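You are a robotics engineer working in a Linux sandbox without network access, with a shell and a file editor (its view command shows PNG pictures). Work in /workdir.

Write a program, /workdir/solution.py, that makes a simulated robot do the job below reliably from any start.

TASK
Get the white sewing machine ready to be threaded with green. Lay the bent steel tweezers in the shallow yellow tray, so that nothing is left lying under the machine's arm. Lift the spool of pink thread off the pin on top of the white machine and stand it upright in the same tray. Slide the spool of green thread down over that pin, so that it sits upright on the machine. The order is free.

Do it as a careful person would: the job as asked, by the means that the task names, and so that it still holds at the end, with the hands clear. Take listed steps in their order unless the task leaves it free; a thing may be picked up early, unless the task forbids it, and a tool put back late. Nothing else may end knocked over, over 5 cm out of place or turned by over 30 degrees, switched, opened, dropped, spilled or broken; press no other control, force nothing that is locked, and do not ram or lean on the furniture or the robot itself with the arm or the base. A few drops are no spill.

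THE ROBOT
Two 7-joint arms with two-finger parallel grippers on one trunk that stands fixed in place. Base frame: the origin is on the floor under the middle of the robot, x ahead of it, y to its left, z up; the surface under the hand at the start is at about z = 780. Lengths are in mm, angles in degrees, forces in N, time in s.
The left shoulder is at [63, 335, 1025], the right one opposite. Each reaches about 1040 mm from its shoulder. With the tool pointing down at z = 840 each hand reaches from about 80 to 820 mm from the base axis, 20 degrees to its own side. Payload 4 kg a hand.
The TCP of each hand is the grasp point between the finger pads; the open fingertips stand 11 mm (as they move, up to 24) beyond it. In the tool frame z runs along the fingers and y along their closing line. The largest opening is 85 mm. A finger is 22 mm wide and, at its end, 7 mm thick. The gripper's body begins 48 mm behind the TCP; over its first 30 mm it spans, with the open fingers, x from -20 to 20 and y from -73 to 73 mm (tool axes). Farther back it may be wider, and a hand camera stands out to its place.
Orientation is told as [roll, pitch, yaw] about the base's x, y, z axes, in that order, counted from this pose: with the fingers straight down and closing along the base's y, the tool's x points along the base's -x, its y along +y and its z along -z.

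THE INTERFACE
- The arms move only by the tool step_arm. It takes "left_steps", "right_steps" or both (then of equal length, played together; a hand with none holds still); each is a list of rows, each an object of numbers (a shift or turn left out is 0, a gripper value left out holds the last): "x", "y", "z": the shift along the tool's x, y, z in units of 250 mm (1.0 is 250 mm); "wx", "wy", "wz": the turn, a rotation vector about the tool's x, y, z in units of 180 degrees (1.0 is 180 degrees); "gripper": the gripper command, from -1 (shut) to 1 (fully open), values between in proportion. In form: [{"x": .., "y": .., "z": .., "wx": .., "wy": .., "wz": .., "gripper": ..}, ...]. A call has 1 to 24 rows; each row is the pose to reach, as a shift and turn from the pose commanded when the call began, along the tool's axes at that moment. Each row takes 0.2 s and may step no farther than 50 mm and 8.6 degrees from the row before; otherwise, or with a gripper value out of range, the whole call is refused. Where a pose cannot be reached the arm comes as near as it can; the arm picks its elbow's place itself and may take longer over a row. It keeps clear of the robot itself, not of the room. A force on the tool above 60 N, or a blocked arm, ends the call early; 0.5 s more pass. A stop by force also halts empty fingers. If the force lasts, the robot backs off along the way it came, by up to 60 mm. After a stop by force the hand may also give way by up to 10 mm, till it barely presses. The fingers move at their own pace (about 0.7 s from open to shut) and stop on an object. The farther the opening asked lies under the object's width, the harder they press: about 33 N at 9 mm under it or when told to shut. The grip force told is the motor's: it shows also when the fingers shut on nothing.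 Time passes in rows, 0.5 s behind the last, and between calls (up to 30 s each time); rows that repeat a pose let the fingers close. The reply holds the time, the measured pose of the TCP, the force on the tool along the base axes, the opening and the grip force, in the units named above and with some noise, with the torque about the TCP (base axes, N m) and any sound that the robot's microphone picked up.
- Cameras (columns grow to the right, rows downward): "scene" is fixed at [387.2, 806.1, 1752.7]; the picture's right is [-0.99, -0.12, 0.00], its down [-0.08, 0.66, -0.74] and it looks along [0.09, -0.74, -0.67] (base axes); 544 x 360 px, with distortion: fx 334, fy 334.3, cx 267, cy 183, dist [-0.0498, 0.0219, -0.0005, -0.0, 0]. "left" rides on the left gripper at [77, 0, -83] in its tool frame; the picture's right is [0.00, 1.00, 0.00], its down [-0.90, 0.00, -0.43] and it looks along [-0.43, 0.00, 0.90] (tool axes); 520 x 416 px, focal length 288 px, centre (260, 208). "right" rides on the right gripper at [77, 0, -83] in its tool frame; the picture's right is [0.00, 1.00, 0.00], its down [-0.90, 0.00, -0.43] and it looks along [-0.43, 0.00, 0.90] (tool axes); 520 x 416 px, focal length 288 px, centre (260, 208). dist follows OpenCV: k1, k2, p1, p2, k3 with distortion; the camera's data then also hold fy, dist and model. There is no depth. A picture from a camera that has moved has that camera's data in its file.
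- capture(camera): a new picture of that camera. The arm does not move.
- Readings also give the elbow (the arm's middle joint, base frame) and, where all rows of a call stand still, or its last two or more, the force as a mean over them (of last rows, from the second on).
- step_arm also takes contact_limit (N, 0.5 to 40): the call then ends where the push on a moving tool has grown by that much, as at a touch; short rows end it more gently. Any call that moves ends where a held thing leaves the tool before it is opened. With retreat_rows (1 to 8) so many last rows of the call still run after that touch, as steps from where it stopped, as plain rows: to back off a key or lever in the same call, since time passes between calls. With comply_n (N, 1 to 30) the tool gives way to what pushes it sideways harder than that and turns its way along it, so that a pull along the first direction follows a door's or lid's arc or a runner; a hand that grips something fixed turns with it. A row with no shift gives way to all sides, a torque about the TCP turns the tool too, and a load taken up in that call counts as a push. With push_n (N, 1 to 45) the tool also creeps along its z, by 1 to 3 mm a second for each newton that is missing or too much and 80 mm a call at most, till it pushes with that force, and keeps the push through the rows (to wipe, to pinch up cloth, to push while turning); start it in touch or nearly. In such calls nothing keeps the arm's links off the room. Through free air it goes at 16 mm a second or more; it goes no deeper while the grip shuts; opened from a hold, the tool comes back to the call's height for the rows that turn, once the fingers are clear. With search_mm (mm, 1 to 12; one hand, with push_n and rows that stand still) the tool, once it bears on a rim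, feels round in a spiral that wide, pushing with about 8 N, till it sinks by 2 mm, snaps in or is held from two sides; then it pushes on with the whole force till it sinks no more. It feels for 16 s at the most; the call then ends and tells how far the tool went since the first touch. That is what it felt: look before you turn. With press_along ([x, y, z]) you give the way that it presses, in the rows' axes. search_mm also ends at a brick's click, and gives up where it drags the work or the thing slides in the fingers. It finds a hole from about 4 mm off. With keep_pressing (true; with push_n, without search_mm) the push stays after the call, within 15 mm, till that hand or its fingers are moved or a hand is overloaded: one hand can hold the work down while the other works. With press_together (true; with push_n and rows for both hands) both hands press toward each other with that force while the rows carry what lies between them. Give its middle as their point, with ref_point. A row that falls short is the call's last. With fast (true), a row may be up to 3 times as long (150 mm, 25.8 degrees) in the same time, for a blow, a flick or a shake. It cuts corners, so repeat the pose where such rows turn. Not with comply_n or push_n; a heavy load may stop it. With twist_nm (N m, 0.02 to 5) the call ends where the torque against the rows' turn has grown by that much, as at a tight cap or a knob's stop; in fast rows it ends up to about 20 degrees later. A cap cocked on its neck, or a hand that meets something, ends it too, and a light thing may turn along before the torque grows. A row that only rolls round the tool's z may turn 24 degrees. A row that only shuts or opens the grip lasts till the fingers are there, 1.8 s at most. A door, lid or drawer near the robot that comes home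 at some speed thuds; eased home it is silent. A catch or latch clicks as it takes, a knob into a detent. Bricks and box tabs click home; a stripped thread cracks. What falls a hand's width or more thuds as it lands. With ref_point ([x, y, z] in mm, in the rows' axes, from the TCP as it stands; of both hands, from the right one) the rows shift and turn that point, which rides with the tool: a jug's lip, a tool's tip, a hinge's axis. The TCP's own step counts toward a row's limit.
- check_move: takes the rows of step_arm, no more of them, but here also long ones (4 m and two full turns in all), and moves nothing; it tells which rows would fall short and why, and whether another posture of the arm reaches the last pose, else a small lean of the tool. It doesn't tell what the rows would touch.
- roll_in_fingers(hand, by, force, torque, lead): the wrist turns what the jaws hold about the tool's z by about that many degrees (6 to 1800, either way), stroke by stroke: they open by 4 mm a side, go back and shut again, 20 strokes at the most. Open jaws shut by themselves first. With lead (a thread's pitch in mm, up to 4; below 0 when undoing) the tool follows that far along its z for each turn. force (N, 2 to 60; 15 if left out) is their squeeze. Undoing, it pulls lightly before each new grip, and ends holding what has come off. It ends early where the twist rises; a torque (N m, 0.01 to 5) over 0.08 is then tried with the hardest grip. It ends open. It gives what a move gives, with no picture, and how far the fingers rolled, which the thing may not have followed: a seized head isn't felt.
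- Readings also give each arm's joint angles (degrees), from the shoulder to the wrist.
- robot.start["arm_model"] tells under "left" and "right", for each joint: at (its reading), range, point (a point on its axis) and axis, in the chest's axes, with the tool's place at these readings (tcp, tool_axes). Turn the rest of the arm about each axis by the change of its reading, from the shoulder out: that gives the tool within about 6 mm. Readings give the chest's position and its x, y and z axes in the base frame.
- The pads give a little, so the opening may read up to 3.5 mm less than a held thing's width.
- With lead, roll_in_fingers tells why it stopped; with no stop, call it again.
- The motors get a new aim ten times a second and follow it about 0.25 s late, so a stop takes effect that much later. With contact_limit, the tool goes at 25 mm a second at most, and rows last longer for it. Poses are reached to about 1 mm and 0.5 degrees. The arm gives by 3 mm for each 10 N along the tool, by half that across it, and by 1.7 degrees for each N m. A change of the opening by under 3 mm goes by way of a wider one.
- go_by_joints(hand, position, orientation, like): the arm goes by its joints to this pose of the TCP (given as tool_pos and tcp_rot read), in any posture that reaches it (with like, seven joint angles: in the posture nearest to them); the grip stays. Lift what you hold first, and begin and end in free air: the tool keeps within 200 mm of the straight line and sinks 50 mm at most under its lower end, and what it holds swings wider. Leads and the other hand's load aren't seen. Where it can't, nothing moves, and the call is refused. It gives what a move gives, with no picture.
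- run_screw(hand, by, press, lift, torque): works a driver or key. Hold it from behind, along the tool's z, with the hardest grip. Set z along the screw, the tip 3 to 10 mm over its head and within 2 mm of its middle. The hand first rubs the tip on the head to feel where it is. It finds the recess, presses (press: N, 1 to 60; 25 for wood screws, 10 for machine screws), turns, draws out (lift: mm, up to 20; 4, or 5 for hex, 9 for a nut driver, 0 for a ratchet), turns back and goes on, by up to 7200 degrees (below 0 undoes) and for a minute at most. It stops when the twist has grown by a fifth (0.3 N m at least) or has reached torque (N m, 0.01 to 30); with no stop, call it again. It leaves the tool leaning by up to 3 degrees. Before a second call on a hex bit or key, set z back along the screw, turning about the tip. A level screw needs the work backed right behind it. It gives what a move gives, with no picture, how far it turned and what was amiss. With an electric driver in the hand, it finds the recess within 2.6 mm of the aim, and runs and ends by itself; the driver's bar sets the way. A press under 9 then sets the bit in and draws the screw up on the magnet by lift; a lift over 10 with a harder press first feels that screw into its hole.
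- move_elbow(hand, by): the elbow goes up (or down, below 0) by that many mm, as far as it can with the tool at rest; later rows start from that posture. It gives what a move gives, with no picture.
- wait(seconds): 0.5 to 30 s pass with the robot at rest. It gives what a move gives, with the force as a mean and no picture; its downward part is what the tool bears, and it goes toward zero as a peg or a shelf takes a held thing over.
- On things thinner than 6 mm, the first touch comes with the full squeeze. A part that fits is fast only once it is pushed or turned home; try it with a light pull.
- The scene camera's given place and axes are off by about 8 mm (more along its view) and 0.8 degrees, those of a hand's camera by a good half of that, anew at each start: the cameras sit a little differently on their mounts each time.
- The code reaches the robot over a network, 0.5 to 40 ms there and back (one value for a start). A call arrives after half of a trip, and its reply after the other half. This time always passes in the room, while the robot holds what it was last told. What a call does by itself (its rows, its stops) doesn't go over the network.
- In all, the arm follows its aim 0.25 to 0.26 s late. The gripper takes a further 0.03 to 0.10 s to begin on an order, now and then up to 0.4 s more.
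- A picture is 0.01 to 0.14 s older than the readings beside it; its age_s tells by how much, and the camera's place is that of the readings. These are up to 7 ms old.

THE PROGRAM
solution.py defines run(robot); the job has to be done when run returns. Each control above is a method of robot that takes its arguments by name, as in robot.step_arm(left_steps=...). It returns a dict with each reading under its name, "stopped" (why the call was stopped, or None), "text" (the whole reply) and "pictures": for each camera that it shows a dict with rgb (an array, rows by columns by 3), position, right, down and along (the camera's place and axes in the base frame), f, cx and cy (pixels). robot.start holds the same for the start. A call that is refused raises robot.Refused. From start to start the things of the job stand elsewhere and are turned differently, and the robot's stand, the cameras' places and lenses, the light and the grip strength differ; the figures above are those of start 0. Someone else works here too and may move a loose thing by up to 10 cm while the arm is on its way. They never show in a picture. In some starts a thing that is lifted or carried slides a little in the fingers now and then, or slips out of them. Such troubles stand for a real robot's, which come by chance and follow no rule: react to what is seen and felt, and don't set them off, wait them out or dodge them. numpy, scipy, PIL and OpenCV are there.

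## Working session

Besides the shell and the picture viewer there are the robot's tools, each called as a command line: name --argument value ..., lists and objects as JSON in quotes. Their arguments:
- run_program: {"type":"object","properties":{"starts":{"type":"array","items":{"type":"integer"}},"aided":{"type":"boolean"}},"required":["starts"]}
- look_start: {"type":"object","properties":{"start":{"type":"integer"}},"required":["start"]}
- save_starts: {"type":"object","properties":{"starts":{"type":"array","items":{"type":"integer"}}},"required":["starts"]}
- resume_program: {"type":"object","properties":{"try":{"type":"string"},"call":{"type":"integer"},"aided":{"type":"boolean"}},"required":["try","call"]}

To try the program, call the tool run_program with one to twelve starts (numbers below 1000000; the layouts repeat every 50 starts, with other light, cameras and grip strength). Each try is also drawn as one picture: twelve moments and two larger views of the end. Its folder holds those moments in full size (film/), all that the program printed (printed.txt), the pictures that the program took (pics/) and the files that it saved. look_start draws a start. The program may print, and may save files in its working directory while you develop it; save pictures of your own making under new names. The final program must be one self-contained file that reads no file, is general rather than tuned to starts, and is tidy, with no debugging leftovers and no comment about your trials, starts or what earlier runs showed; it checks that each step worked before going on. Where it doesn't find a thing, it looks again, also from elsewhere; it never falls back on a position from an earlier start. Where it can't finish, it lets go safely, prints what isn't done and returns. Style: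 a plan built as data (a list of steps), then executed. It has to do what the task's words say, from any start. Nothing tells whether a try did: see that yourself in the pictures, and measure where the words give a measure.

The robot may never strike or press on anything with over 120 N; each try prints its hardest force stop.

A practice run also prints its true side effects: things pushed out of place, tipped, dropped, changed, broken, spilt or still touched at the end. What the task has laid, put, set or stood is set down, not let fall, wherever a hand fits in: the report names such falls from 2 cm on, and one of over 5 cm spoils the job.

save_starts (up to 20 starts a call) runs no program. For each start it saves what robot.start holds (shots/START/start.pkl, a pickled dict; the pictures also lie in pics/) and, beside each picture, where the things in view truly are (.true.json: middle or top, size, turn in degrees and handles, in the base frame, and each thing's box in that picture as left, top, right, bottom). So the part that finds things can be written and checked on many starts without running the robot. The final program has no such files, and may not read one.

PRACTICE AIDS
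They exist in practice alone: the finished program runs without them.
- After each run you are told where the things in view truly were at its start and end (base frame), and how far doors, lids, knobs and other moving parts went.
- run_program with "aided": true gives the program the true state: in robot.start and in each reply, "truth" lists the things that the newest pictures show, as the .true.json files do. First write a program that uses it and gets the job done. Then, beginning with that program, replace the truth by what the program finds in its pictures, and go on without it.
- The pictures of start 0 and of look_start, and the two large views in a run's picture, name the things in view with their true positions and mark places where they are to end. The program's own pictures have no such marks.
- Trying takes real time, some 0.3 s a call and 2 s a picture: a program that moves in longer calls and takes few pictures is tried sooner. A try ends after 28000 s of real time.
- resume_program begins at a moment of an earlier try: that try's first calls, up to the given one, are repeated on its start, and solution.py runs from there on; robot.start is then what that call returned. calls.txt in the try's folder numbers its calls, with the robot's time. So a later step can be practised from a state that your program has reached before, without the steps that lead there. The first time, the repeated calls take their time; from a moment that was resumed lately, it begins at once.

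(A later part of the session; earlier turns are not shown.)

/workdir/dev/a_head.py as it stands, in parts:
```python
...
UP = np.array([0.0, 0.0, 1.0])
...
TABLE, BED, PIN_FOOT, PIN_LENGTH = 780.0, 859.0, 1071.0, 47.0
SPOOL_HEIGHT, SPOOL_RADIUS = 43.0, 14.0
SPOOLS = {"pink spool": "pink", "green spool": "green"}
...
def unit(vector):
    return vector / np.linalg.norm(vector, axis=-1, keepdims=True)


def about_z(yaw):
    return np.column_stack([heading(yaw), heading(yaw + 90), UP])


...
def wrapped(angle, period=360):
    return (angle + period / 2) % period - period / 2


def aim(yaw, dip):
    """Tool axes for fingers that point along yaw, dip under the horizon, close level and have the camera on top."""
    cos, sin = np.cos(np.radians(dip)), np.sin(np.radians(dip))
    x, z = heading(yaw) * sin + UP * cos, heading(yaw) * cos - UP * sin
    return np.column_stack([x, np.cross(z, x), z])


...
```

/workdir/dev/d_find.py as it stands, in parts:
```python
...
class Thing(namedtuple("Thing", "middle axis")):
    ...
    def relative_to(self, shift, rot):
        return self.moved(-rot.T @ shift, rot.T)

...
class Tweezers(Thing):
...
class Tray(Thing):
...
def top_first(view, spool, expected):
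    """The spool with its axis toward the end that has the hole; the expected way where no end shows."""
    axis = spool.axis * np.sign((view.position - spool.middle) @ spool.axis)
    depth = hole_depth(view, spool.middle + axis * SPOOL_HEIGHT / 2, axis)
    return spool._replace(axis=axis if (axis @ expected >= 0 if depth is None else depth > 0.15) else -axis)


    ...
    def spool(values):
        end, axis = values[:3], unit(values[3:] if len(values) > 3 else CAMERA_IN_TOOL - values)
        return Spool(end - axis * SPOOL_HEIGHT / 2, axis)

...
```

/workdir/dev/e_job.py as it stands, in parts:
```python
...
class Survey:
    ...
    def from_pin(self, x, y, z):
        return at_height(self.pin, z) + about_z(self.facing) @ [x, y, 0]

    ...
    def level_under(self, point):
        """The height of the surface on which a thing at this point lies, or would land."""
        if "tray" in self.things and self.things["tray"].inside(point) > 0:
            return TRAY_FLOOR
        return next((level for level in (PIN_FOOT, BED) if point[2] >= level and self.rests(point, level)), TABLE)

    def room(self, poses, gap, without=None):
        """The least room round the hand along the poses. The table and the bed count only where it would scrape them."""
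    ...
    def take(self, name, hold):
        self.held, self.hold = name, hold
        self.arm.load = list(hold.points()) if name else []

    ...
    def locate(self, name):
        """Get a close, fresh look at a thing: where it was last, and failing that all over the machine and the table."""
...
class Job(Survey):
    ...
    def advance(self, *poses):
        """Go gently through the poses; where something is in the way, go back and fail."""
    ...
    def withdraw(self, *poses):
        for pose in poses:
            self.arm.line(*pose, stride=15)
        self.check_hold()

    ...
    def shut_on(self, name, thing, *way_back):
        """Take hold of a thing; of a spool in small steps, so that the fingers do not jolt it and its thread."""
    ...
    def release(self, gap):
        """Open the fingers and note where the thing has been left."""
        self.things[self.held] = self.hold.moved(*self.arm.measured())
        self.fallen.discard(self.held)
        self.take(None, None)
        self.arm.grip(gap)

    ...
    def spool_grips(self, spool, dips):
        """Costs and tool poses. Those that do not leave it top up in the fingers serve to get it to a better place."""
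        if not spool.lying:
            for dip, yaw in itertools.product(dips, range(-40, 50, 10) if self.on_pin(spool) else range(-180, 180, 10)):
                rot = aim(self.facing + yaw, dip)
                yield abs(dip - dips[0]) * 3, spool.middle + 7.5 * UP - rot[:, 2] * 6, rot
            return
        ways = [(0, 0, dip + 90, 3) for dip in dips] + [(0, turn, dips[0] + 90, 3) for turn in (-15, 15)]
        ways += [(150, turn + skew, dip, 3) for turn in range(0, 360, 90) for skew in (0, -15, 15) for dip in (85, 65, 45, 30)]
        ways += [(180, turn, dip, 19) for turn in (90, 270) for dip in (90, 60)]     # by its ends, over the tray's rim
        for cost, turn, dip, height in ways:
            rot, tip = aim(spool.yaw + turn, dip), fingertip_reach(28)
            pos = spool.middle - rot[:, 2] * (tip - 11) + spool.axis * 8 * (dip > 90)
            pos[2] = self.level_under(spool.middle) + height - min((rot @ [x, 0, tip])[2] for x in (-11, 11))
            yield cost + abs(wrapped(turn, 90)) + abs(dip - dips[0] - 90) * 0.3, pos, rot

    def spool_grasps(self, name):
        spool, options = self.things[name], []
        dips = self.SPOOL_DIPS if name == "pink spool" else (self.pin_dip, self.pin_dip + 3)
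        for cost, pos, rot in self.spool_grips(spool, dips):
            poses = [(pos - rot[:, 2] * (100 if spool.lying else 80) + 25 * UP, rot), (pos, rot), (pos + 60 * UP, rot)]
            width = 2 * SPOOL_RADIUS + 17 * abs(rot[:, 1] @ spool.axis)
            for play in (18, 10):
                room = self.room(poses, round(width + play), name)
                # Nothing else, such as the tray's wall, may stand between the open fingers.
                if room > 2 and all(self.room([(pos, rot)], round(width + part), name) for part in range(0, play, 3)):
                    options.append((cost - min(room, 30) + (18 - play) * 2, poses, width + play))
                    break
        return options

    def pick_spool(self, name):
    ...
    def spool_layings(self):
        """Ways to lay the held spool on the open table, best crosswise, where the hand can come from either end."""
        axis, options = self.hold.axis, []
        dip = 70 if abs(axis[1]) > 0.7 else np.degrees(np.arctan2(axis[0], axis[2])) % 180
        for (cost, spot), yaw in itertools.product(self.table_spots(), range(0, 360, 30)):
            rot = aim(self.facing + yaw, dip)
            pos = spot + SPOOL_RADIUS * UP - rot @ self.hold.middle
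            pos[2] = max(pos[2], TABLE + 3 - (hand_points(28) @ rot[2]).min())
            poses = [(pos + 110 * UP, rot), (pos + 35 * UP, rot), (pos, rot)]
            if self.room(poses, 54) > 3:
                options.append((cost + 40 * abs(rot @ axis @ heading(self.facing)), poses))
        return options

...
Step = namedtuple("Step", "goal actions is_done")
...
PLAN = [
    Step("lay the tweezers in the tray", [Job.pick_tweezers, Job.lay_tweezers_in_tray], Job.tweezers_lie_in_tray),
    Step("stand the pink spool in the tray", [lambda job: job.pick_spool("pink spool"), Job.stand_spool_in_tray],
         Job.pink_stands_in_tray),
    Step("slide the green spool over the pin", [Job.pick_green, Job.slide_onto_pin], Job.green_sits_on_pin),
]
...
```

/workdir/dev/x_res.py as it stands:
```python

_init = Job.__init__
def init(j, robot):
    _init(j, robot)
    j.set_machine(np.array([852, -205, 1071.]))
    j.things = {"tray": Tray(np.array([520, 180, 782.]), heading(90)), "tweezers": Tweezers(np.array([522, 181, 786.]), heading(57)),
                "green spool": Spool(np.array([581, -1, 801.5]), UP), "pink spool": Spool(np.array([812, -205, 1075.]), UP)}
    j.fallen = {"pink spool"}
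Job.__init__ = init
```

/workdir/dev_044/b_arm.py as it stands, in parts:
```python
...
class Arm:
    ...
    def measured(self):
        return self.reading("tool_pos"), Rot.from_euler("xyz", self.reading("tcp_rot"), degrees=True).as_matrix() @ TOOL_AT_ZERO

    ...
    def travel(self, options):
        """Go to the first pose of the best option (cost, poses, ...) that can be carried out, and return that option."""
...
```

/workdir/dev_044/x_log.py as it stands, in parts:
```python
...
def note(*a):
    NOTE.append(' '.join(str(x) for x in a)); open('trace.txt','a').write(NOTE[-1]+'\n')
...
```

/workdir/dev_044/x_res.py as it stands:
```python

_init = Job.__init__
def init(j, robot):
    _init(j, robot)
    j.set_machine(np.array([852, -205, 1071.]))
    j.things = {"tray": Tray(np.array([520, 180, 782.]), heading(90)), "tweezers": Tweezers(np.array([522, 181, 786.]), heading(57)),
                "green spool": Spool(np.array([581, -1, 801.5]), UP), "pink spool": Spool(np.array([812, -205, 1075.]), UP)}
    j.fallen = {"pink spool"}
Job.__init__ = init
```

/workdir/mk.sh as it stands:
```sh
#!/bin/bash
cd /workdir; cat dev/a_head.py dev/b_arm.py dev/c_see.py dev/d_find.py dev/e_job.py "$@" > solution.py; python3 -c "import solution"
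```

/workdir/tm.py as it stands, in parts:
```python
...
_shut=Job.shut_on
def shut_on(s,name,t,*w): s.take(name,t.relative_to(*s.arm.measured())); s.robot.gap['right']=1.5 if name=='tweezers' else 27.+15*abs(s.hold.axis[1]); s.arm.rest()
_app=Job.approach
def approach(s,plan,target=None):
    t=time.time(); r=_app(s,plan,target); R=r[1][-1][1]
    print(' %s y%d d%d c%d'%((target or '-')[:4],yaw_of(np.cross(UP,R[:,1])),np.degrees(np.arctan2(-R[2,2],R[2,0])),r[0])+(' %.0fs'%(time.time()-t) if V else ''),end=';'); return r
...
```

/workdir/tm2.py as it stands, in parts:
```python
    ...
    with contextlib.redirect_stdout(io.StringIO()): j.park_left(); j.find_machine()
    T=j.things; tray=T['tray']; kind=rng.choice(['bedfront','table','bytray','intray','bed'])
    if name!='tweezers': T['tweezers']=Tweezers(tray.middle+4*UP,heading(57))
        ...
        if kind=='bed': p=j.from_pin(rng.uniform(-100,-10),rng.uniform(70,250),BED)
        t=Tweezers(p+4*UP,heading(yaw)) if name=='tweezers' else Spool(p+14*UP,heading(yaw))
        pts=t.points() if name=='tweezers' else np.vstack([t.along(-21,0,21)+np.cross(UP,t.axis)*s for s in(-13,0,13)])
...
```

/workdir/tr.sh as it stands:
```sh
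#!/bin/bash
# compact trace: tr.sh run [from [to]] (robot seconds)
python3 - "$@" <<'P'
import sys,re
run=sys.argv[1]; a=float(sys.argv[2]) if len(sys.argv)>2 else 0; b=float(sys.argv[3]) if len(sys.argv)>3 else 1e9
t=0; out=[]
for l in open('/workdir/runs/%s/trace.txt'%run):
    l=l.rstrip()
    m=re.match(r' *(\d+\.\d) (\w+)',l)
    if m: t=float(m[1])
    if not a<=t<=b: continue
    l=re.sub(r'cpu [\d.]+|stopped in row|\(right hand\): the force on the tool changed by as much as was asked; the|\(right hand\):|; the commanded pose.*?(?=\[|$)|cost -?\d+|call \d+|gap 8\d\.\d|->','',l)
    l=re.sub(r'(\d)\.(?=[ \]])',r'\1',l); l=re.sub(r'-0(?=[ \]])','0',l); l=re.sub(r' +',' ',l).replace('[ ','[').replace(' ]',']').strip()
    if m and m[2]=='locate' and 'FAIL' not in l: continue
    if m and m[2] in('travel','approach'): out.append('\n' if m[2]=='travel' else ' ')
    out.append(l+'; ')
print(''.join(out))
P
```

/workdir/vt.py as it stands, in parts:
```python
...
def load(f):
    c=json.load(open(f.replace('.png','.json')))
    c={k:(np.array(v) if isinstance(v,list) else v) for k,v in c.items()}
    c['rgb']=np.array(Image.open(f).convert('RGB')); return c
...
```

```bash
cd /workdir
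python3 - <<'P'
s=open('/workdir/tm2.py').read()
s=s.replace("kind=rng.choice(['bedfront','table','bytray','intray','bed'])","kind=rng.choice(os.environ.get('K','bedfront,table,bytray,intray,bed').split(','))")
s=s.replace("        t=Tweezers(p+4*UP","        if kind=='top': p=j.from_pin(rng.uniform(-75,10),rng.uniform(-45,45),PIN_FOOT)\n        t=Tweezers(p+4*UP")
open('/workdir/tm2.py','w').write(s)
P
export OMP_NUM_THREADS=1 OPENBLAS_NUM_THREADS=1; (K=intray,intray,bytray timeout 550 python3 tm2.py p 5 24 > p1.txt & K=top,bytray,intray,bedfront,bed timeout 550 python3 tm2.py g 6 24 > g1.txt; wait); cut -c1-230 p1.txt g1.txt
```

```text
OK   10 bytray [-348.  303.] 138 24s  pink y48 d90 c182;  has to be laid down and taken anew. - y0 d70 c-15; pink y89 d119 c-30; tray y105 d29 c-25; 
OK   9 bytray [-380.  373.] 234 21s  pink y129 d85 c167;  has to be laid down and taken anew. - y150 d70 c-11; pink y-105 d113 c-27; tray y90 d22 c-24; 
OK   9 bytray [-300.  452.] 23 21s  pink y113 d59 c186;  has to be laid down and taken anew. - y180 d70 c-23; pink y90 d119 c-30; tray y90 d29 c-24; 
OK   26 bytray [-419.  422.] 313 19s  pink y-46 d119 c-5; tray y105 d29 c-25; 
OK   3 intray [-348.  369.] 287 37s  pink y17 d85 c157;  has to be laid down and taken anew. - y180 d70 c-19; pink y89 d119 c-30; tray y90 d29 c-24; 
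OK   26 intray [-348.  341.] 182 21s  pink y92 d90 c180;  has to be laid down and taken anew. - y180 d70 c-23; pink y-89 d119 c-30; tray y105 d29 c-25; 
OK   22 intray [-340.  426.] 304 23s  pink y34 d90 c180;  has to be laid down and taken anew. - y180 d70 c-26; pink y90 d119 c-30; tray y105 d29 c-25; 
OK   9 bytray [-269.  367.] 256 33s  pink y1 d85 c170;  has to be laid down and taken anew. - y-149 d70 c-13; pink y105 d119 c-30; tray y90 d29 c-24; 
OK   10 intray [-343.  376.] 345 33s  pink y75 d90 c180;  has to be laid down and taken anew. - y0 d70 c-15; pink y-89 d119 c-30; tray y90 d30 c-24; 
OK   17 intray [-351.  414.] 355 23s  pink y-4 d85 c171;  has to be laid down and taken anew. - y-90 d84 c-26; pink y-90 d119 c-30; tray y59 d29 c-25; 
OK   10 intray [-311.  415.] 26 34s  pink y116 d90 c180;  has to be laid down and taken anew. - y0 d70 c-15; pink y-89 d119 c-30; tray y90 d29 c-24; 
OK   13 intray [-332.  390.] 92 22s  pink y92 d45 c164;  has to be laid down and taken anew. - y90 d44 c-17; pink y90 d119 c-30; tray y45 d29 c-25; 
OK   22 bytray [-360.  462.] 70 20s  pink y160 d90 c182;  has to be laid down and taken anew. - y180 d70 c-26; pink y90 d119 c-30; tray y105 d29 c-25; 
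OK   9 intray [-322.  417.] 163 20s  pink y73 d90 c180;  has to be laid down and taken anew. - y180 d70 c-23; pink y-74 d119 c-15; tray y90 d29 c-25; 
OK   3 bytray [-314.  454.] 78 43s  pink y-26 d85 c172;  has to be laid down and taken anew. - y180 d70 c-9; pink y-75 d119 c-30; tray y90 d29 c-24; 
OK   13 intray [-321.  411.] 150 18s  pink y60 d59 c190;  has to be laid down and taken anew. - y0 d70 c-17; pink y90 d119 c-30; tray y45 d29 c-26; 
OK   9 intray [-342.  414.] 254 19s  pink y-15 d90 c180;  has to be laid down and taken anew. - y0 d70 c-21; pink y-89 d113 c-27; tray y90 d22 c-24; 
OK   17 bytray [-413.  303.] 177 17s  pink y177 d119 c-26; tray y59 d29 c-25; 
OK   26 intray [-361.  390.] 299 46s  pink y29 d90 c180;  has to be laid down and taken anew. - y180 d70 c-23; pink y74 d119 c-15; tray y90 d29 c-25; 
OK   26 intray [-340.  374.] 123 31s  gree y108 d45 c200;  has to be laid down and taken anew. - y90 d45 c-11; gree y104 d123 c-29; - y-39 d32 c-10; 
OK   9 bedfront [-161.  -43.] 283 22s  gree y13 d65 c161;  has to be laid down and taken anew. - y180 d70 c-26; gree y90 d119 c-30; - y0 d29 c-10; 
OK   13 bed [-96. 107.] 282 14s  gree y12 d29 c164;  has to be laid down and taken anew. - y0 d70 c-26; gree y-90 d119 c-30; - y10 d28 c2; 
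OK   17 intray [-324.  351.] 155 18s  gree y65 d90 c180;  has to be laid down and taken anew. - y0 d70 c-26; gree y90 d119 c-30; - y10 d29 c-10; 
OK   17 intray [-330.  350.] 273 16s  gree y3 d90 c180;  has to be laid down and taken anew. - y0 d70 c-26; gree y-89 d119 c-30; - y10 d29 c-10; 
OK   26 bytray [-261.  360.] 99 38s  gree y9 d85 c151;  has to be laid down and taken anew. - y180 d70 c-26; gree y-75 d119 c-15; - y9 d29 c-10; 
OK   3 intray [-335.  378.] 98 21s  gree y98 d45 c166;  has to be laid down and taken anew. - y90 d44 c-21; gree y90 d119 c-30; - y0 d29 c-10; 
OK   22 bytray [-244.  459.] 161 12s  gree y161 d119 c-12; - y40 d30 c-10; 
FAIL 22 bed [-43. 142.] 312 11s  no clear way to . no clear way to . no clear way to . no clear way to . no clear way to . 
OK   26 bytray [-243.  445.] 297 16s  gree y-62 d119 c-14; - y-40 d29 c-10; 
OK   26 intray [-313.  358.] 263 50s  gree y-6 d90 c180;  has to be laid down and taken anew. - y180 d70 c-26; gree y90 d123 c-29; - y-40 d33 c-10; 
OK   17 bedfront [-161.  195.] 98 16s  gree y8 d65 c136;  has to be laid down and taken anew. - y0 d70 c-26; gree y90 d119 c-30; - y10 d29 c-10; 
OK   22 bytray [-389.  468.] 348 20s  gree y168 d85 c155;  has to be laid down and taken anew. - y90 d85 c-21; gree y-89 d123 c-29; - y19 d32 c-10; 
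OK   3 intray [-335.  363.] 254 9s  gree y-120 d119 c12; - y20 d30 c-10; 
FAIL 9 bed [-50.  84.] 78 10s  no clear way to . no clear way to . no clear way to . no clear way to . no clear way to . 
FAIL 13 intray [-316.  361.] 201 11s  no clear way to . no clear way to . no clear way to . no clear way to . no clear way to . 
OK   26 bytray [-420.  364.] 262 11s  gree y-82 d119 c4; - y20 d29 c-10; 
FAIL 13 top [  3. -18.] 93 15s  no clear way to . no clear way to . no clear way to . no clear way to . no clear way to . 
OK   3 top [ -9. -14.] 240 8s  gree y-119 d123 c-1; - y-40 d33 c-10; 
FAIL 13 bed [-52. 231.] 250 10s  no clear way to . no clear way to . no clear way to . no clear way to . no clear way to . 
FAIL 13 bed [-77. 164.] 217 11s  no clear way to . no clear way to . no clear way to . no clear way to . no clear way to . 
OK   17 bedfront [-147.  249.] 287 13s  gree y17 d65 c136;  has to be laid down and taken anew. - y0 d70 c-26; gree y-89 d119 c-30; - y10 d29 c-10; 
OK   22 top [-53. -23.] 62 18s  gree y62 d65 c159;  has to be laid down and taken anew. - y90 d64 c-21; gree y90 d119 c-30; - y40 d29 c-10; 
FAIL 26 bed [-24.  98.] 240 10s  no clear way to . no clear way to . no clear way to . no clear way to . no clear way to . 
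```

```bash
cd /workdir; ./mk.sh dev/x_log.py dev/x_res.py
```

```text
(no output)
```

resume_program --try "042_start114" --call 56 --aided true

```text
start 114: the program ran to its end; ended at 537 s after 153 calls; force stops 0; side effects: spool green tipped; picture: runs/045_start114/film.png
truly, at the start (base frame, mm): bent tweezers middle [818.0, -76.0, 865.0], turned 62.0 degrees; empty parts tray top [520.0, 180.0, 782.0], turned -90.0 degrees; thread spool middle [852.0, -205.0, 1093.0], turned 96.0 degrees; thread spool middle [581.0, -1.0, 801.0], turned 66.0 degrees; front machine spool pin top [852.0, -205.0, 1071.0], turned -90.0 degrees
truly, at the end (base frame, mm): bent tweezers middle [522.0, 182.0, 787.0], turned 57.0 degrees; empty parts tray top [521.0, 181.0, 782.0], turned -90.0 degrees; thread spool middle [507.0, 216.0, 804.0], turned -58.0 degrees; thread spool middle [788.0, 23.0, 874.0], turned 99.0 degrees; front machine spool pin top [852.0, -205.0, 1071.0], turned -90.0 degrees
truly, parts that move: front machine stitch dial turns from 0 (shut) to 180 (open) degrees: 0 at the start, 0 to 0 on the way, 0 at the end; front machine stitch length dial turns from 0 (shut) to 120 (open) degrees: 40 at the start, 40 to 40 on the way, 40 at the end; front machine tension dial turns from 0 (shut) to 200 (open) degrees: 80 at the start, 80 to 80 on the way, 80 at the end; front machine handwheel turns from 0 (shut) to 360 (open) degrees: -0 at the start, -0 to -0 on the way, 0 at the end; front machine reverse lever slides from 0 (shut) to 13 (open) mm: -0 at the start, -0 to -0 on the way, -0 at the end; tweezers leg turns from 0 (shut) to 3 (open) degrees: -0 at the start, -0 to 3.1 on the way, -0 at the end; front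 machine threader grip turns from 0 (shut) to 10 (open) degrees: -0 at the start, -0 to -0 on the way, -0 at the end; front machine presser foot slides from 0 (shut) to 9 (open) mm: -0 at the start, -0 to -0 on the way, -0 at the end
Trying to stand the pink spool in the tray: the fingers missed the pink spool.
Trying to stand the pink spool in the tray: the pink spool has to be laid down and taken anew.
Trying to slide the green spool over the pin: the fingers lost the green spool.
Trying to slide the green spool over the pin: there is no clear way to the green spool.
Trying to slide the green spool over the pin: there is no clear way to the green spool.
Trying to slide the green spool over the pin: there is no clear way to the green spool.
Trying to slide the green spool over the pin: there is no clear way to the green spool.
Trying to slide the green spool over the pin: there is no clear way to the green spool.
Trying to slide the green spool over the pin: there is no clear way to the green spool.
Trying to slide the green spool over the pin: there is no clear way to the green spool.
Trying to slide the green spool over the pin: there is no clear way to the green spool.
Trying to slide the green spool over the pin: there is no clear way to the green spool.
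Trying to slide the green spool over the pin: there is no clear way to the green spool.
Trying to slide the green spool over the pin: there is no clear way to the green spool.
Trying to slide the green spool over the pin: there is no clear way to the green spool.
Trying to slide the green spool over the pin: there is no clear way to the green spool.
Trying to slide the green spool over the pin: there is no clear way to the green spool.
Not done: slide the green spool over the pin.
```

```bash
cd /workdir; ./tr.sh 045_start114 | cut -c1-400 | head -30; python3 - <<'P'
import pickle
L=pickle.load(open('/workdir/runs/045_start114/log.pkl','rb')); print(len(L))
P
```

```text
157.2 travel [506 123 938] yaw 75 dip 66; pic 0; saw gr err[-1 1 0] 0/0 | pi err[-2 0 -10] 90/97 y87 | tw err[-1 0 -1] 3 clarity 0.77; 
171.1 travel [455 13 889] yaw 75 dip 33; pic 1; saw pi err[1 12 -10] 90/97 y91 | tr err[-2 0 0] 0; 
184.9 travel [492 154 950] yaw 1 dip 90; pic 2; saw gr err[-1 1 0] 0/0 | pi err[-4 1 -10] 90/97 y88 | tr err[0 1 0] 0; 
193.6 travel [487 143 950] yaw -1 dip 90; pic 3; saw gr err[-1 1 0] 0/0 | pi err[-3 2 -10] 90/97 y86 | tr err[0 1 0] 0;  194.6 approach pink spool [488 144 885] yaw -3 dip 90; 
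221.3 travel [453 15 889] yaw 75 dip 33; pic 4; saw pi err[1 4 -3] 90/90 y88 | tr err[-2 1 0] 0; 
233.9 travel [446 217 939] yaw -1 dip 59; pic 5; saw gr err[-1 1 0] 0/0 | pi err[1 1 -3] 90/90 y88 | tr err[-2 2 0] 0;  234.9 approach pink spool [496 212 887] yaw -1 dip 59; shut pink spool gap 42.8 [-13 0.6 32.5] [0 -100 0]; 
256.6 travel [513 -204 939] yaw 0 dip 70; pic 6 gap 42.8 hold [-13 0.6 32.5] pi err[-2 -1 -2] 89/90 y90; saw gr err[1 3 0] 0/0;  257.6 approach [513 -204 829] yaw 0 dip 70; stop 4 the held thing left the tool[513.7 -203.4 864.1] [0.2 0.7 0.1] gap 0.1; 
272.9 travel [478 -333 879] yaw 75 dip 33; pic 7; saw gr err[1 3 0] 0/0 | pi err[-1 2 0] 90/90 y-104 | tr err[-2 2 0] 0; 
291.1 travel [506 -189 921] yaw -104 dip 119; pic 8; saw gr err[1 3 0] 0/0 | pi err[1 2 0] 90/90 y-104 | tr err[-2 2 0] 0;  292.1 approach pink spool [520 -141 869] yaw -104 dip 119; shut pink spool gap 27.4 [-5 0.4 19.8] [87 0 -50]; 
319.9 travel [450 120 905] yaw 59 dip 30; pic 9 gap 27.0 hold [-3.5 0.1 19.2] pi err[0 1 -1] 0/0; saw tr err[-2 0 0] 0; 
334.8 travel [426 136 904] yaw 44 dip 30; pic 10 gap 27.0 hold [-3.8 0.1 19.4] pi err[1 0 -1] 0/0; saw tr err[-2 0 0] 0;  335.8 approach tray [496 206 817] yaw 45 dip 30; stop 14 [496.9 205.8 816.4] [-0.4 0 0.6] gap 27.0; 349.4 lower [496 206 817] -0.2; 350.4 release 38.0; 
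357.5 travel [473 87 898] yaw 75 dip 33; pic 11; saw pi err[0 3 -3] 0/0 | tr err[-2 0 0] 0; 
365.6 travel [547 -127 896] yaw 75 dip 33; pic 12; saw gr err[-1 1 0] 0/0 | pi err[0 3 -3] 0/0 | tr err[-2 0 0] 0; 
372.1 travel [555 -70 877] yaw 70 dip 29; pic 13; saw gr err[0 1 0] 0/0 | pi err[0 3 -3] 0/0 | tr err[-2 0 0] 0;  373.2 approach green spool [579 -5 872] yaw 70 dip 29; shut green spool gap 27.3 [-5.9 -0.3 10.2] [86 0 -50]; STOP joints stopped the held thing left the tool; 
396.4 travel None;  396.4 approach FAIL the fingers lost the green spool; 
401.6 travel [670 -118 927] yaw 14 dip 26; pic 14; saw gr err[2 3 -1] 90/90 y10; 
404.1 travel None;  404.1 approach green spool FAIL there is no clear way to the green spool; 
408.9 travel [665 -8 936] yaw 14 dip 26; pic 15; saw gr err[2 1 -1] 90/90 y9; 
410.0 travel None;  410.0 approach green spool FAIL there is no clear way to the green spool; 
414.6 travel [664 -9 936] yaw 14 dip 26; pic 16; saw gr err[2 1 -1] 90/90 y9; 
415.6 travel None;  415.6 approach green spool FAIL there is no clear way to the green spool; 
420.9 travel [664 -9 936] yaw 14 dip 26; pic 17; saw gr err[2 1 -1] 90/90 y9; 
422.0 travel None;  422.0 approach green spool FAIL there is no clear way to the green spool; 
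426.2 travel [664 -9 936] yaw 14 dip 26; pic 18; saw gr err[1 1 -1] 90/90 y9; 
435.1 travel [505 123 938] yaw 75 dip 66; pic 19; saw tr err[-1 1 0] 0 | tw err[-1 1 -1] 1 clarity 0.88; 
443.7 travel [473 90 896] yaw 75 dip 33; pic 20; saw pi err[0 3 -3] 0/0 | tr err[-2 0 0] 0; 
449.9 travel [677 -40 936] yaw 29 dip 26; pic 21; saw gr err[1 2 -1] 90/90 y9; 
450.9 travel None;  450.9 approach green spool FAIL there is no clear way to the green spool; 
455.3 travel [677 -40 936] yaw 29 dip 26; pic 22; saw gr err[1 2 -1] 90/90 y9; 
35
```

View /workdir/runs/045_start114/film.png

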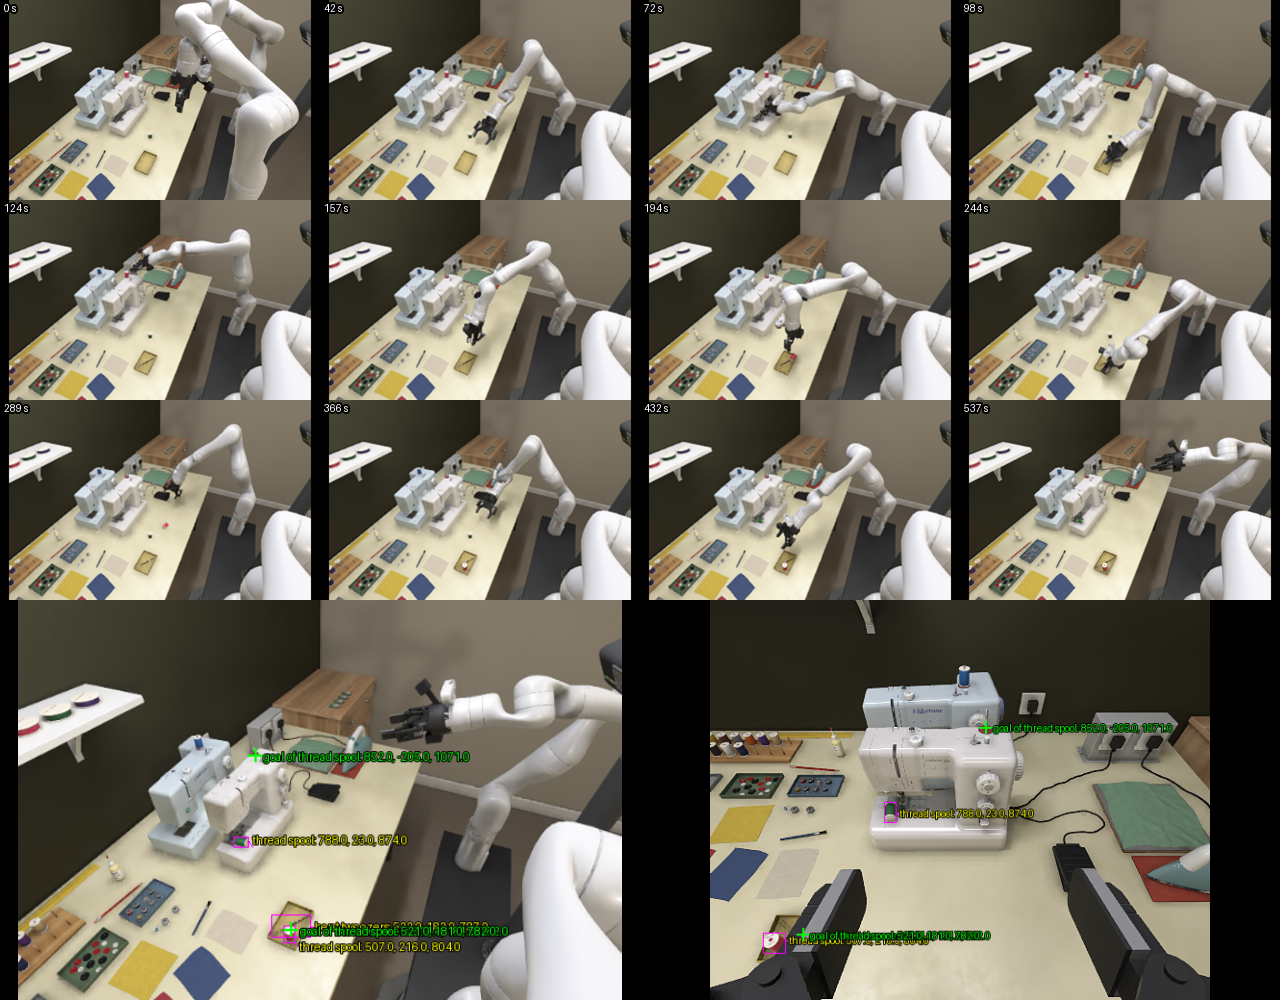

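```bash
cd /workdir; python3 - <<'P'
f='dev/e_job.py'; s=open(f).read()
s=s.replace('''        ways += [(150, turn + skew, dip, 3) for turn in range(0, 360, 90) for skew in (0, -15, 15) for dip in (85, 65, 45, 30)]
''','''        ways += [(150, turn, dip, 3) for turn in range(0, 360, 15) for dip in (85, 65, 45, 30, 15)]
''')
s=s.replace("yield cost + abs(wrapped(turn, 90)) + abs(","yield cost + wrapped(turn, 90) ** 2 / 15 + abs(")
s=s.replace('''            poses = [(pos - rot[:, 2] * (100 if spool.lying else 80) + 25 * UP, rot), (pos, rot), (pos + 60 * UP, rot)]
            width = 2 * SPOOL_RADIUS + 17 * abs(rot[:, 1] @ spool.axis)
''','''            standoff = pos - rot[:, 2] * (100 if spool.lying else 80) + 25 * UP
            poses = [(standoff, rot), (pos, rot), (standoff if self.level_under(spool.middle) == BED else pos + 60 * UP, rot)]
            width = SPOOL_HEIGHT * abs(rot[:, 1] @ spool.axis) + 2 * SPOOL_RADIUS * np.linalg.norm(np.cross(rot[:, 1], spool.axis))
''')
s=s.replace("else np.degrees(np.arctan2(axis[0], axis[2])) % 180","else max(35, np.degrees(np.arctan2(axis[0], axis[2])) % 180)")
open(f,'w').write(s)
s=open('tm.py').read()
s=s.replace("def shut_on(s,name,t,*w): s.take(name,t.relative_to(*s.arm.measured()));","""def shut_on(s,name,t,*w):
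    h=t.relative_to(*s.arm.measured())
    if name in SPOOLS: h=h._replace(axis=unit(h.axis*([0,1,0] if abs(h.axis[1])>.8 else [1,0,1])))
    s.take(name,h);""")
open('tm.py','w').write(s)
P
export OMP_NUM_THREADS=1 OPENBLAS_NUM_THREADS=1; (K=bed timeout 500 python3 tm2.py g 5 24 > p1.txt & K=top,intray,bedfront,bed,bed timeout 500 python3 tm2.py g 6 24 > g1.txt; wait); cut -c1-130 p1.txt g1.txt | sed 's/has to be laid down and taken anew//'
```

```text
OK   10 bed [-54. 121.] 290 24s  gree y-9 d14 c224;  . - y180 d70 c-26; gree y90 d119 c-30; - y1
OK   17 bed [-65. 144.] 19 23s  gree y19 d29 c163;  . - y90 d35 c-26; gree y90 d119 c-30; - y10 
OK   3 bed [-61. 245.] 84 26s  gree y-5 d29 c158;  . - y180 d70 c-26; gree y-75 d119 c-15; - y20
OK   3 bed [-24. 141.] 323 30s  gree y-6 d14 c236;  . - y-90 d35 c-26; gree y-74 d119 c-15; - y1
OK   10 bed [-95. 170.] 243 17s  gree y-131 d119 c5; - y29 d30 c-10; 
FAIL 26 bed [-21.  82.] 97 21s  no clear way to . no clear way to . no clear way to . no clear way to . no clear way to . 
OK   13 bed [-80. 231.] 313 19s  gree y43 d29 c162;  . - y0 d70 c-26; gree y-90 d119 c-30; - y10
OK   10 bed [-98. 197.] 313 41s  gree y-46 d29 c147;  . - y-90 d35 c-26; gree y-90 d123 c-29; - 
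OK   17 bed [-61. 107.] 181 26s  gree y1 d14 c178;  . - y90 d35 c-26; gree y-90 d119 c-30; - y10
OK   3 bed [-27. 127.] 116 29s  gree y-3 d14 c236;  . - y180 d70 c-26; gree y-75 d119 c-15; - y2
OK   3 bed [-60. 214.] 251 31s  gree y-18 d29 c152;  . - y180 d70 c-26; gree y89 d119 c-30; - y0
OK   9 bed [-71. 214.] 84 48s  gree y-5 d29 c147;  . - y0 d70 c-22; gree y89 d119 c-30; - y29 d3
FAIL 26 bed [-79.  73.] 182 27s  no clear way to . no clear way to . no clear way to . no clear way to . no clear way to . 
OK   26 bed [-92. 222.] 335 39s  gree y-24 d29 c147;  . - y-90 d35 c-26; gree y-75 d119 c-15; - 
OK   26 bed [-64. 239.] 342 32s  gree y-17 d29 c150;  . - y-90 d35 c-26; gree y-75 d119 c-15; - 
OK   13 bed [-78. 203.] 200 22s  gree y20 d29 c152;  . - y90 d35 c-26; gree y-89 d119 c-30; - y1
OK   26 bedfront [-141.   49.] 267 25s  gree y-2 d65 c162;  . - y180 d70 c-26; gree y90 d123 c-2
OK   13 bed [-95. 223.] 44 23s  gree y44 d29 c147;  . - y90 d35 c-26; gree y104 d119 c-15; - y9 
OK   10 bed [-81. 223.] 17 31s  gree y17 d29 c149;  . - y-90 d35 c-26; gree y-89 d123 c-29; - y1
OK   3 bed [-89. 104.] 225 25s  gree y-44 d29 c154;  . - y180 d70 c-26; gree y89 d119 c-30; - y0
OK   26 bedfront [-161.  226.] 95 38s  gree y5 d65 c136;  . - y180 d70 c-26; gree y-90 d123 c-29
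OK   9 top [ 0. -4.] 150 12s  gree y150 d119 c-6; - y40 d30 c-10; 
OK   10 bedfront [-152.   43.] 85 26s  gree y10 d65 c170;  . - y180 d70 c-26; gree y-90 d123 c-2
OK   9 bedfront [-150.  -58.] 267 15s  gree y-92 d119 c-1; - y29 d29 c-10; 
FAIL 9 bed [-12.  97.] 287 20s  no clear way to . no clear way to . no clear way to . no clear way to . no clear way to . 
OK   10 intray [-356.  365.] 302 29s  gree y32 d90 c180;  . - y180 d70 c-26; gree y90 d119 c-30;
FAIL 9 intray [-316.  388.] 327 21s  no clear way to . no clear way to . no clear way to . no clear way to . no clear way to . 
FAIL 13 top [-30. -27.] 143 35s  no clear way to . no clear way to . no clear way to . no clear way to . no clear way to . 
OK   10 bedfront [-136.  268.] 263 32s  gree y-6 d65 c136;  . - y180 d70 c-26; gree y89 d119 c-3
OK   13 bed [-56. 156.] 314 23s  gree y29 d14 c192;  . - y0 d70 c-26; gree y-90 d119 c-30; - y9 
OK   10 bedfront [-156.  256.] 251 37s  gree y-18 d65 c136;  . - y180 d70 c-26; gree y90 d119 c-
OK   22 bedfront [-154.  -23.] 263 31s  gree y-21 d45 c163;  . - y180 d70 c-26; gree y90 d119 c-
OK   13 bed [-38. 153.] 102 23s  gree y12 d29 c174;  . - y0 d70 c-26; gree y104 d119 c-15; - y10
```

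```bash
cd /workdir; cat dev/x_stage.py; grep -n "pic 1[0-5] " runs/045_start114/trace.txt | cut -c1-60; sed -n '1,3p;150,175p' runs/045_start114/calls.txt | cut -c1-120
```

```text
# ---- dev staging: put the tweezers close to the bed's front first
def stage(job):
    job.locate("tweezers"); job.pick_tweezers()
    job.lay_tweezers(lambda: [(job.from_pin(-215, 140, TABLE), y) for y in (90, -90)], None)
    t = job.locate("tweezers"); rot = aim(0, 80)
    p = at_height(t.middle, TABLE) - [32, 0, 0] - rot @ [-11, 0, fingertip_reach(30)]
    job.arm.travel([(0, [(p + 100 * UP, rot), (p, rot)])]); job.arm.grip(30); job.arm.line(p + 10 * UP); job.lower(p, force=2)
    goal = job.arm.pos + [job.pin[0] - 143 - t.middle[0] + 5, 0, 0.7]
    job.arm.line(goal, stride=5, contact_limit=8); job.withdraw((job.arm.pos + [-40, 0, 60], rot))
    job.things["tweezers"] = t._replace(middle=t.middle + [65, 0, 0]); job.staged = True
PREPARATION.append(Step("stage", [stage], lambda job: hasattr(job, "staged")))
PLAN[1:] = []
43:   pic 10 call 63 gap 27.0 hold [-3.8  0.1 19.4] pi err[ 
50:   pic 11 call 72 gap 85.0 
54:   pic 12 call 75 gap 85.0 
58:   pic 13 call 78 gap 85.0 
66:   pic 14 call 89 gap 85.2 
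72:   pic 15 call 92 gap 85.2 
1 4.0 s go_by_joints
2 15.0 s go_by_joints
3 16.0 s wait
150 415.6 s wait
151 415.6 s capture
152 420.9 s go_by_joints
153 422.0 s wait
154 422.0 s capture
155 426.2 s go_by_joints
156 427.2 s wait
157 427.2 s capture
158 432.4 s go_by_joints
159 435.1 s go_by_joints
160 436.1 s wait
161 436.2 s capture
162 443.7 s go_by_joints
163 444.8 s wait
164 444.8 s capture
165 449.9 s go_by_joints
166 450.9 s wait
167 451.0 s capture
168 455.3 s go_by_joints
169 456.4 s wait
170 456.4 s capture
171 460.5 s go_by_joints
172 461.6 s wait
173 461.6 s capture
174 466.0 s go_by_joints
175 467.1 s wait
```

```bash
cd /workdir; cat > dev/x_stage2.py <<'P'


# ---- dev staging: leave the pink spool lying in the tray and the green one on the bed
def stage_drop(job, name, spot, yaws, dip, roll):
    rng = np.random.default_rng(int(job.pin[0] * 7))
    opts = []
    for yaw in yaws:
        rot = aim(yaw, dip) @ about_z(roll)
        pos = spot - rot @ job.hold.middle
        poses = [(pos - rot[:, 2] * 130 + 30 * UP, rot), (pos, rot)]
        if job.room(poses, 46) > 2: opts.append((rng.uniform(0, 30), poses))
    o = job.arm.travel(opts)
    job.advance(o[1][1]); job.release(46); job.fallen.add(name); job.withdraw(o[1][0]); note("STAGED", name)
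def stage_pink(job):
    job.staged_pink = True; rng = np.random.default_rng(int(job.pin[0] * 5))
    job.locate("pink spool"); job.pick_spool("pink spool")
    stage_drop(job, "pink spool", job.things["tray"].middle + [rng.uniform(-22, 22), rng.uniform(-35, 35), 42], range(0, 360, 20), 100, 0)
def stage_green(job):
    job.staged_green = True; rng = np.random.default_rng(int(job.pin[0] * 3))
    job.locate("green spool"); job.pick_spool("green spool")
    stage_drop(job, "green spool", job.from_pin(rng.uniform(-75, -60), rng.uniform(105, 150), BED + 36), range(-25, 26, 5), 22, rng.choice([-60, 60]))
PLAN.insert(1, Step("stage pink", [stage_pink], lambda job: hasattr(job, "staged_pink")))
PLAN.insert(3, Step("stage green", [stage_green], lambda job: hasattr(job, "staged_green")))
P
./mk.sh dev/x_log.py dev/x_stage2.py
```

```text
(no output)
```

run_program --starts '[3,65,10,17]' --aided true

```text
start 3: the program ran to its end; ended at 530 s after 177 calls; force stops 0; side effects: none; picture: runs/046_start3/film.png
truly, at the start (base frame, mm): bent tweezers middle [718.0, -76.0, 865.0], turned 62.0 degrees; empty parts tray top [420.0, 180.0, 782.0], turned -90.0 degrees; thread spool middle [752.0, -205.0, 1093.0], turned 96.0 degrees; thread spool middle [457.0, -79.0, 801.0], turned 158.0 degrees; front machine spool pin top [752.0, -205.0, 1071.0], turned -90.0 degrees; front machine stitch dial middle [646.0, -208.0, 1010.0], turned to 0.0 degrees (shut 0.0, open 180.0); front machine bobbin winder middle [706.0, -178.0, 1076.0], slid to 0.0 (shut 0.0, open 10.0); front machine tension dial middle [708.0, -62.0, 1073.0], turned to 80.0 degrees (shut 0.0, open 200.0); front machine stitch length dial middle [646.0, -208.0, 944.0], turned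 to 40.0 degrees (shut 0.0, open 120.0)
truly, at the end (base frame, mm): bent tweezers middle [422.0, 184.0, 787.0], turned 57.0 degrees; empty parts tray top [420.0, 180.0, 782.0], turned -90.0 degrees; thread spool middle [407.0, 215.0, 804.0], turned -60.0 degrees; thread spool middle [753.0, -205.0, 1093.0], turned 87.0 degrees; front machine spool pin top [752.0, -205.0, 1071.0], turned -90.0 degrees; front machine bobbin winder middle [706.0, -178.0, 1076.0], slid to 0.0 (shut 0.0, open 10.0); front machine stitch dial middle [646.0, -208.0, 1010.0], turned to 0.0 degrees (shut 0.0, open 180.0); front machine tension dial middle [708.0, -62.0, 1073.0], turned to 80.0 degrees (shut 0.0, open 200.0); front machine stitch length dial middle [646.0, -208.0, 944.0], turned to 40.0 degrees (shut 0.0, open 120.0)
truly, parts that move: front machine stitch dial turns from 0 (shut) to 180 (open) degrees: 0 at the start, 0 to 0 on the way, 0 at the end; front machine bobbin winder slides from 0 (shut) to 10 (open) mm: 0 at the start, 0 to 0 on the way, 0 at the end; front machine tension dial turns from 0 (shut) to 200 (open) degrees: 80 at the start, 80 to 80 on the way, 80 at the end; front machine stitch length dial turns from 0 (shut) to 120 (open) degrees: 40 at the start, 40 to 40 on the way, 40 at the end; front machine handwheel turns from 0 (shut) to 360 (open) degrees: -0 at the start, -0 to -0 on the way, 0 at the end; front machine reverse lever slides from 0 (shut) to 13 (open) mm: -0 at the start, -0 to -0 on the way, -0 at the end; tweezers leg turns from 0 (shut) to 3 (open) degrees: -0 at the start, -0 to 3.1 on the way, -0 at the end; front machine bobbin cover slides from 0 (shut) to 32 (open) mm: 0 at the start, 0 to 0 on the way, 0 at the end
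Trying to stand the pink spool in the tray: the pink spool has to be laid down and taken anew.
The job is done.

start 65: the program ran to its end; ended at 491 s after 177 calls; force stops 0; side effects: none; picture: runs/046_start65/film.png
truly, at the start (base frame, mm): bent tweezers middle [818.0, -76.0, 865.0], turned 62.0 degrees; empty parts tray top [520.0, 180.0, 782.0], turned -90.0 degrees; thread spool middle [852.0, -205.0, 1093.0], turned 96.0 degrees; thread spool middle [488.0, -109.0, 801.0], turned -148.0 degrees; front machine spool pin top [852.0, -205.0, 1071.0], turned -90.0 degrees
truly, at the end (base frame, mm): bent tweezers middle [523.0, 182.0, 787.0], turned 57.0 degrees; empty parts tray top [520.0, 180.0, 782.0], turned -90.0 degrees; thread spool middle [505.0, 214.0, 804.0], turned -150.0 degrees; thread spool middle [852.0, -206.0, 1093.0], turned 150.0 degrees; front machine spool pin top [852.0, -205.0, 1071.0], turned -90.0 degrees
truly, parts that move: front machine stitch dial turns from 0 (shut) to 180 (open) degrees: 0 at the start, 0 to 0 on the way, 0 at the end; front machine bobbin winder slides from 0 (shut) to 10 (open) mm: 0 at the start, 0 to 0 on the way, 0 at the end; front machine stitch length dial turns from 0 (shut) to 120 (open) degrees: 40 at the start, 40 to 40 on the way, 40 at the end; front machine tension dial turns from 0 (shut) to 200 (open) degrees: 80 at the start, 80 to 80 on the way, 80 at the end; front machine handwheel turns from 0 (shut) to 360 (open) degrees: -0 at the start, -0 to -0 on the way, 0 at the end; front machine reverse lever slides from 0 (shut) to 13 (open) mm: -0 at the start, -0 to -0 on the way, -0 at the end; tweezers leg turns from 0 (shut) to 3 (open) degrees: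 -0 at the start, -0 to 3.1 on the way, -0 at the end; front machine power switch turns from 0 (shut) to 24 (open) degrees: -0 at the start, -0 to -0 on the way, -0 at the end
Trying to stand the pink spool in the tray: the pink spool has to be laid down and taken anew.
Trying to stage green: the fingers missed the green spool.
The job is done.

start 10: the program ran to its end; ended at 570 s after 190 calls; force stops 0; side effects: none; picture: runs/046_start10/film.png
truly, at the start (base frame, mm): bent tweezers middle [718.0, -176.0, 865.0], turned 62.0 degrees; empty parts tray top [420.0, 80.0, 782.0], turned -90.0 degrees; thread spool middle [752.0, -305.0, 1093.0], turned 96.0 degrees; thread spool middle [317.0, -152.0, 801.0], turned 28.0 degrees; front machine spool pin top [752.0, -305.0, 1071.0], turned -90.0 degrees; front machine tension dial middle [708.0, -162.0, 1073.0], turned to 80.0 degrees (shut 0.0, open 200.0); front machine stitch dial middle [646.0, -308.0, 1010.0], turned to 0.0 degrees (shut 0.0, open 180.0); front machine bobbin winder middle [706.0, -278.0, 1076.0], slid to 0.0 (shut 0.0, open 10.0)
truly, at the end (base frame, mm): bent tweezers middle [415.0, 86.0, 787.0], turned 121.0 degrees; empty parts tray top [420.0, 81.0, 782.0], turned -90.0 degrees; thread spool middle [432.0, 110.0, 804.0], turned -164.0 degrees; thread spool middle [752.0, -305.0, 1093.0], turned 155.0 degrees; front machine spool pin top [752.0, -305.0, 1071.0], turned -90.0 degrees; front machine tension dial middle [708.0, -162.0, 1073.0], turned to 80.0 degrees (shut 0.0, open 200.0); front machine bobbin winder middle [706.0, -278.0, 1076.0], slid to 0.0 (shut 0.0, open 10.0); front machine stitch dial middle [646.0, -308.0, 1010.0], turned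 to 0.0 degrees (shut 0.0, open 180.0)
truly, parts that move: front machine tension dial turns from 0 (shut) to 200 (open) degrees: 80 at the start, 80 to 80 on the way, 80 at the end; front machine stitch dial turns from 0 (shut) to 180 (open) degrees: 0 at the start, 0 to 0 on the way, 0 at the end; front machine bobbin winder slides from 0 (shut) to 10 (open) mm: 0 at the start, 0 to 0 on the way, 0 at the end; front machine stitch length dial turns from 0 (shut) to 120 (open) degrees: 40 at the start, 40 to 40 on the way, 40 at the end; front machine reverse lever slides from 0 (shut) to 13 (open) mm: -0 at the start, -0 to -0 on the way, -0 at the end; tweezers leg turns from 0 (shut) to 3 (open) degrees: -0 at the start, -0 to 3.1 on the way, -0 at the end; front machine handwheel turns from 0 (shut) to 360 (open) degrees: -0 at the start, -0 to -0 on the way, -0 at the end; front machine presser foot slides from 0 (shut) to 9 (open) mm: -0 at the start, -0 to -0 on the way, -0 at the end
Trying to stand the pink spool in the tray: the pink spool has to be laid down and taken anew.
The job is done.

start 17: the program ran to its end; ended at 175 s after 71 calls; force stops 0; side effects: spool pink tipped; picture: runs/046_start17/film.png
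truly, at the start (base frame, mm): bent tweezers middle [818.0, -76.0, 865.0], turned 62.0 degrees; empty parts tray top [520.0, 180.0, 782.0], turned -90.0 degrees; thread spool middle [852.0, -205.0, 1093.0], turned 96.0 degrees; thread spool middle [393.0, 193.0, 801.0], turned 37.0 degrees; front machine spool pin top [852.0, -205.0, 1071.0], turned -90.0 degrees
truly, at the end (base frame, mm): bent tweezers middle [515.0, 188.0, 787.0], turned 56.0 degrees; empty parts tray top [520.0, 180.0, 782.0], turned -90.0 degrees; thread spool middle [526.0, 139.0, 797.0], turned -90.0 degrees; thread spool middle [393.0, 193.0, 801.0], turned 37.0 degrees; front machine spool pin top [852.0, -205.0, 1071.0], turned -90.0 degrees; tweezers leg middle [507.0, 176.0, 783.0], turned to -0.0 degrees (shut 0.0, open 3.0); empty parts tray middle [520.0, 180.0, 789.0], turned -90.0 degrees; calico swatch middle [674.0, 267.0, 780.0]; bobbin middle [797.0, 0.0, 853.0], turned -90.0 degrees; front machine tension dial middle [808.0, -62.0, 1073.0], turned to 80.0 degrees (shut 0.0, open 200.0); front machine presser foot middle [843.0, -1.0, 895.0], slid to -0.0 (shut 0.0, open 9.0); lint brush middle [780.0, 271.0, 784.0], turned -78.0 degrees; denim swatch middle [673.0, 406.0, 781.0]; sewing machine middle [807.0, -102.0, 949.0], turned -90.0 degrees; front machine stitch dial middle [746.0, -208.0, 1010.0], turned to 0.0 degrees (shut 0.0, open 180.0); front machine stitch length dial middle [746.0, -208.0, 944.0], turned to 40.0 degrees (shut 0.0, open 120.0)
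truly, parts that move: front machine stitch dial turns from 0 (shut) to 180 (open) degrees: 0 at the start, 0 to 0 on the way, 0 at the end; front machine bobbin winder slides from 0 (shut) to 10 (open) mm: 0 at the start, 0 to 0 on the way, 0 at the end; front machine stitch length dial turns from 0 (shut) to 120 (open) degrees: 40 at the start, 40 to 40 on the way, 40 at the end; front machine tension dial turns from 0 (shut) to 200 (open) degrees: 80 at the start, 80 to 80 on the way, 80 at the end; front machine handwheel turns from 0 (shut) to 360 (open) degrees: -0 at the start, -0 to -0 on the way, 0 at the end; front machine reverse lever slides from 0 (shut) to 13 (open) mm: -0 at the start, -0 to -0 on the way, -0 at the end; tweezers leg turns from 0 (shut) to 3 (open) degrees: -0 at the start, -0 to 3.1 on the way, -0 at the end; rear machine stitch dial turns from 0 (shut) to 180 (open) degrees: 0 at the start, 0 to 0 on the way, 0 at the end
Traceback (most recent call last):
  File "solution.py", line 1552, in run
    try: _run(Tap(robot))
         ~~~~^^^^^^^^^^^^
  File "solution.py", line 1477, in run
    results = [carry_out(job, step) for step in PLAN]
               ~~~~~~~~~^^^^^^^^^^^
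  File "solution.py", line 1465, in carry_out
    action(job)
    ~~~~~~^^^^^
  File "solution.py", line 1571, in stage_pink
    stage_drop(job, "pink spool", job.things["tray"].middle + [rng.uniform(-22, 22), rng.uniform(-35, 35), 42], range(0, 360, 20), 100, 0)
    ~~~~~~~~~~^^^^^^^^^^^^^^^^^^^^^^^^^^^^^^^^^^^^^^^^^^^^^^^^^^^^^^^^^^^^^^^^^^^^^^^^^^^^^^^^^^^^^^^^^^^^^^^^^^^^^^^^^^^^^^^^^^^^^^^^^^^^
  File "solution.py", line 1567, in stage_drop
    job.advance(o[1][1]); job.release(46); job.fallen.add(name); job.withdraw(o[1][0]); note("STAGED", name)
                ~^^^
TypeError: 'NoneType' object is not subscriptable
```

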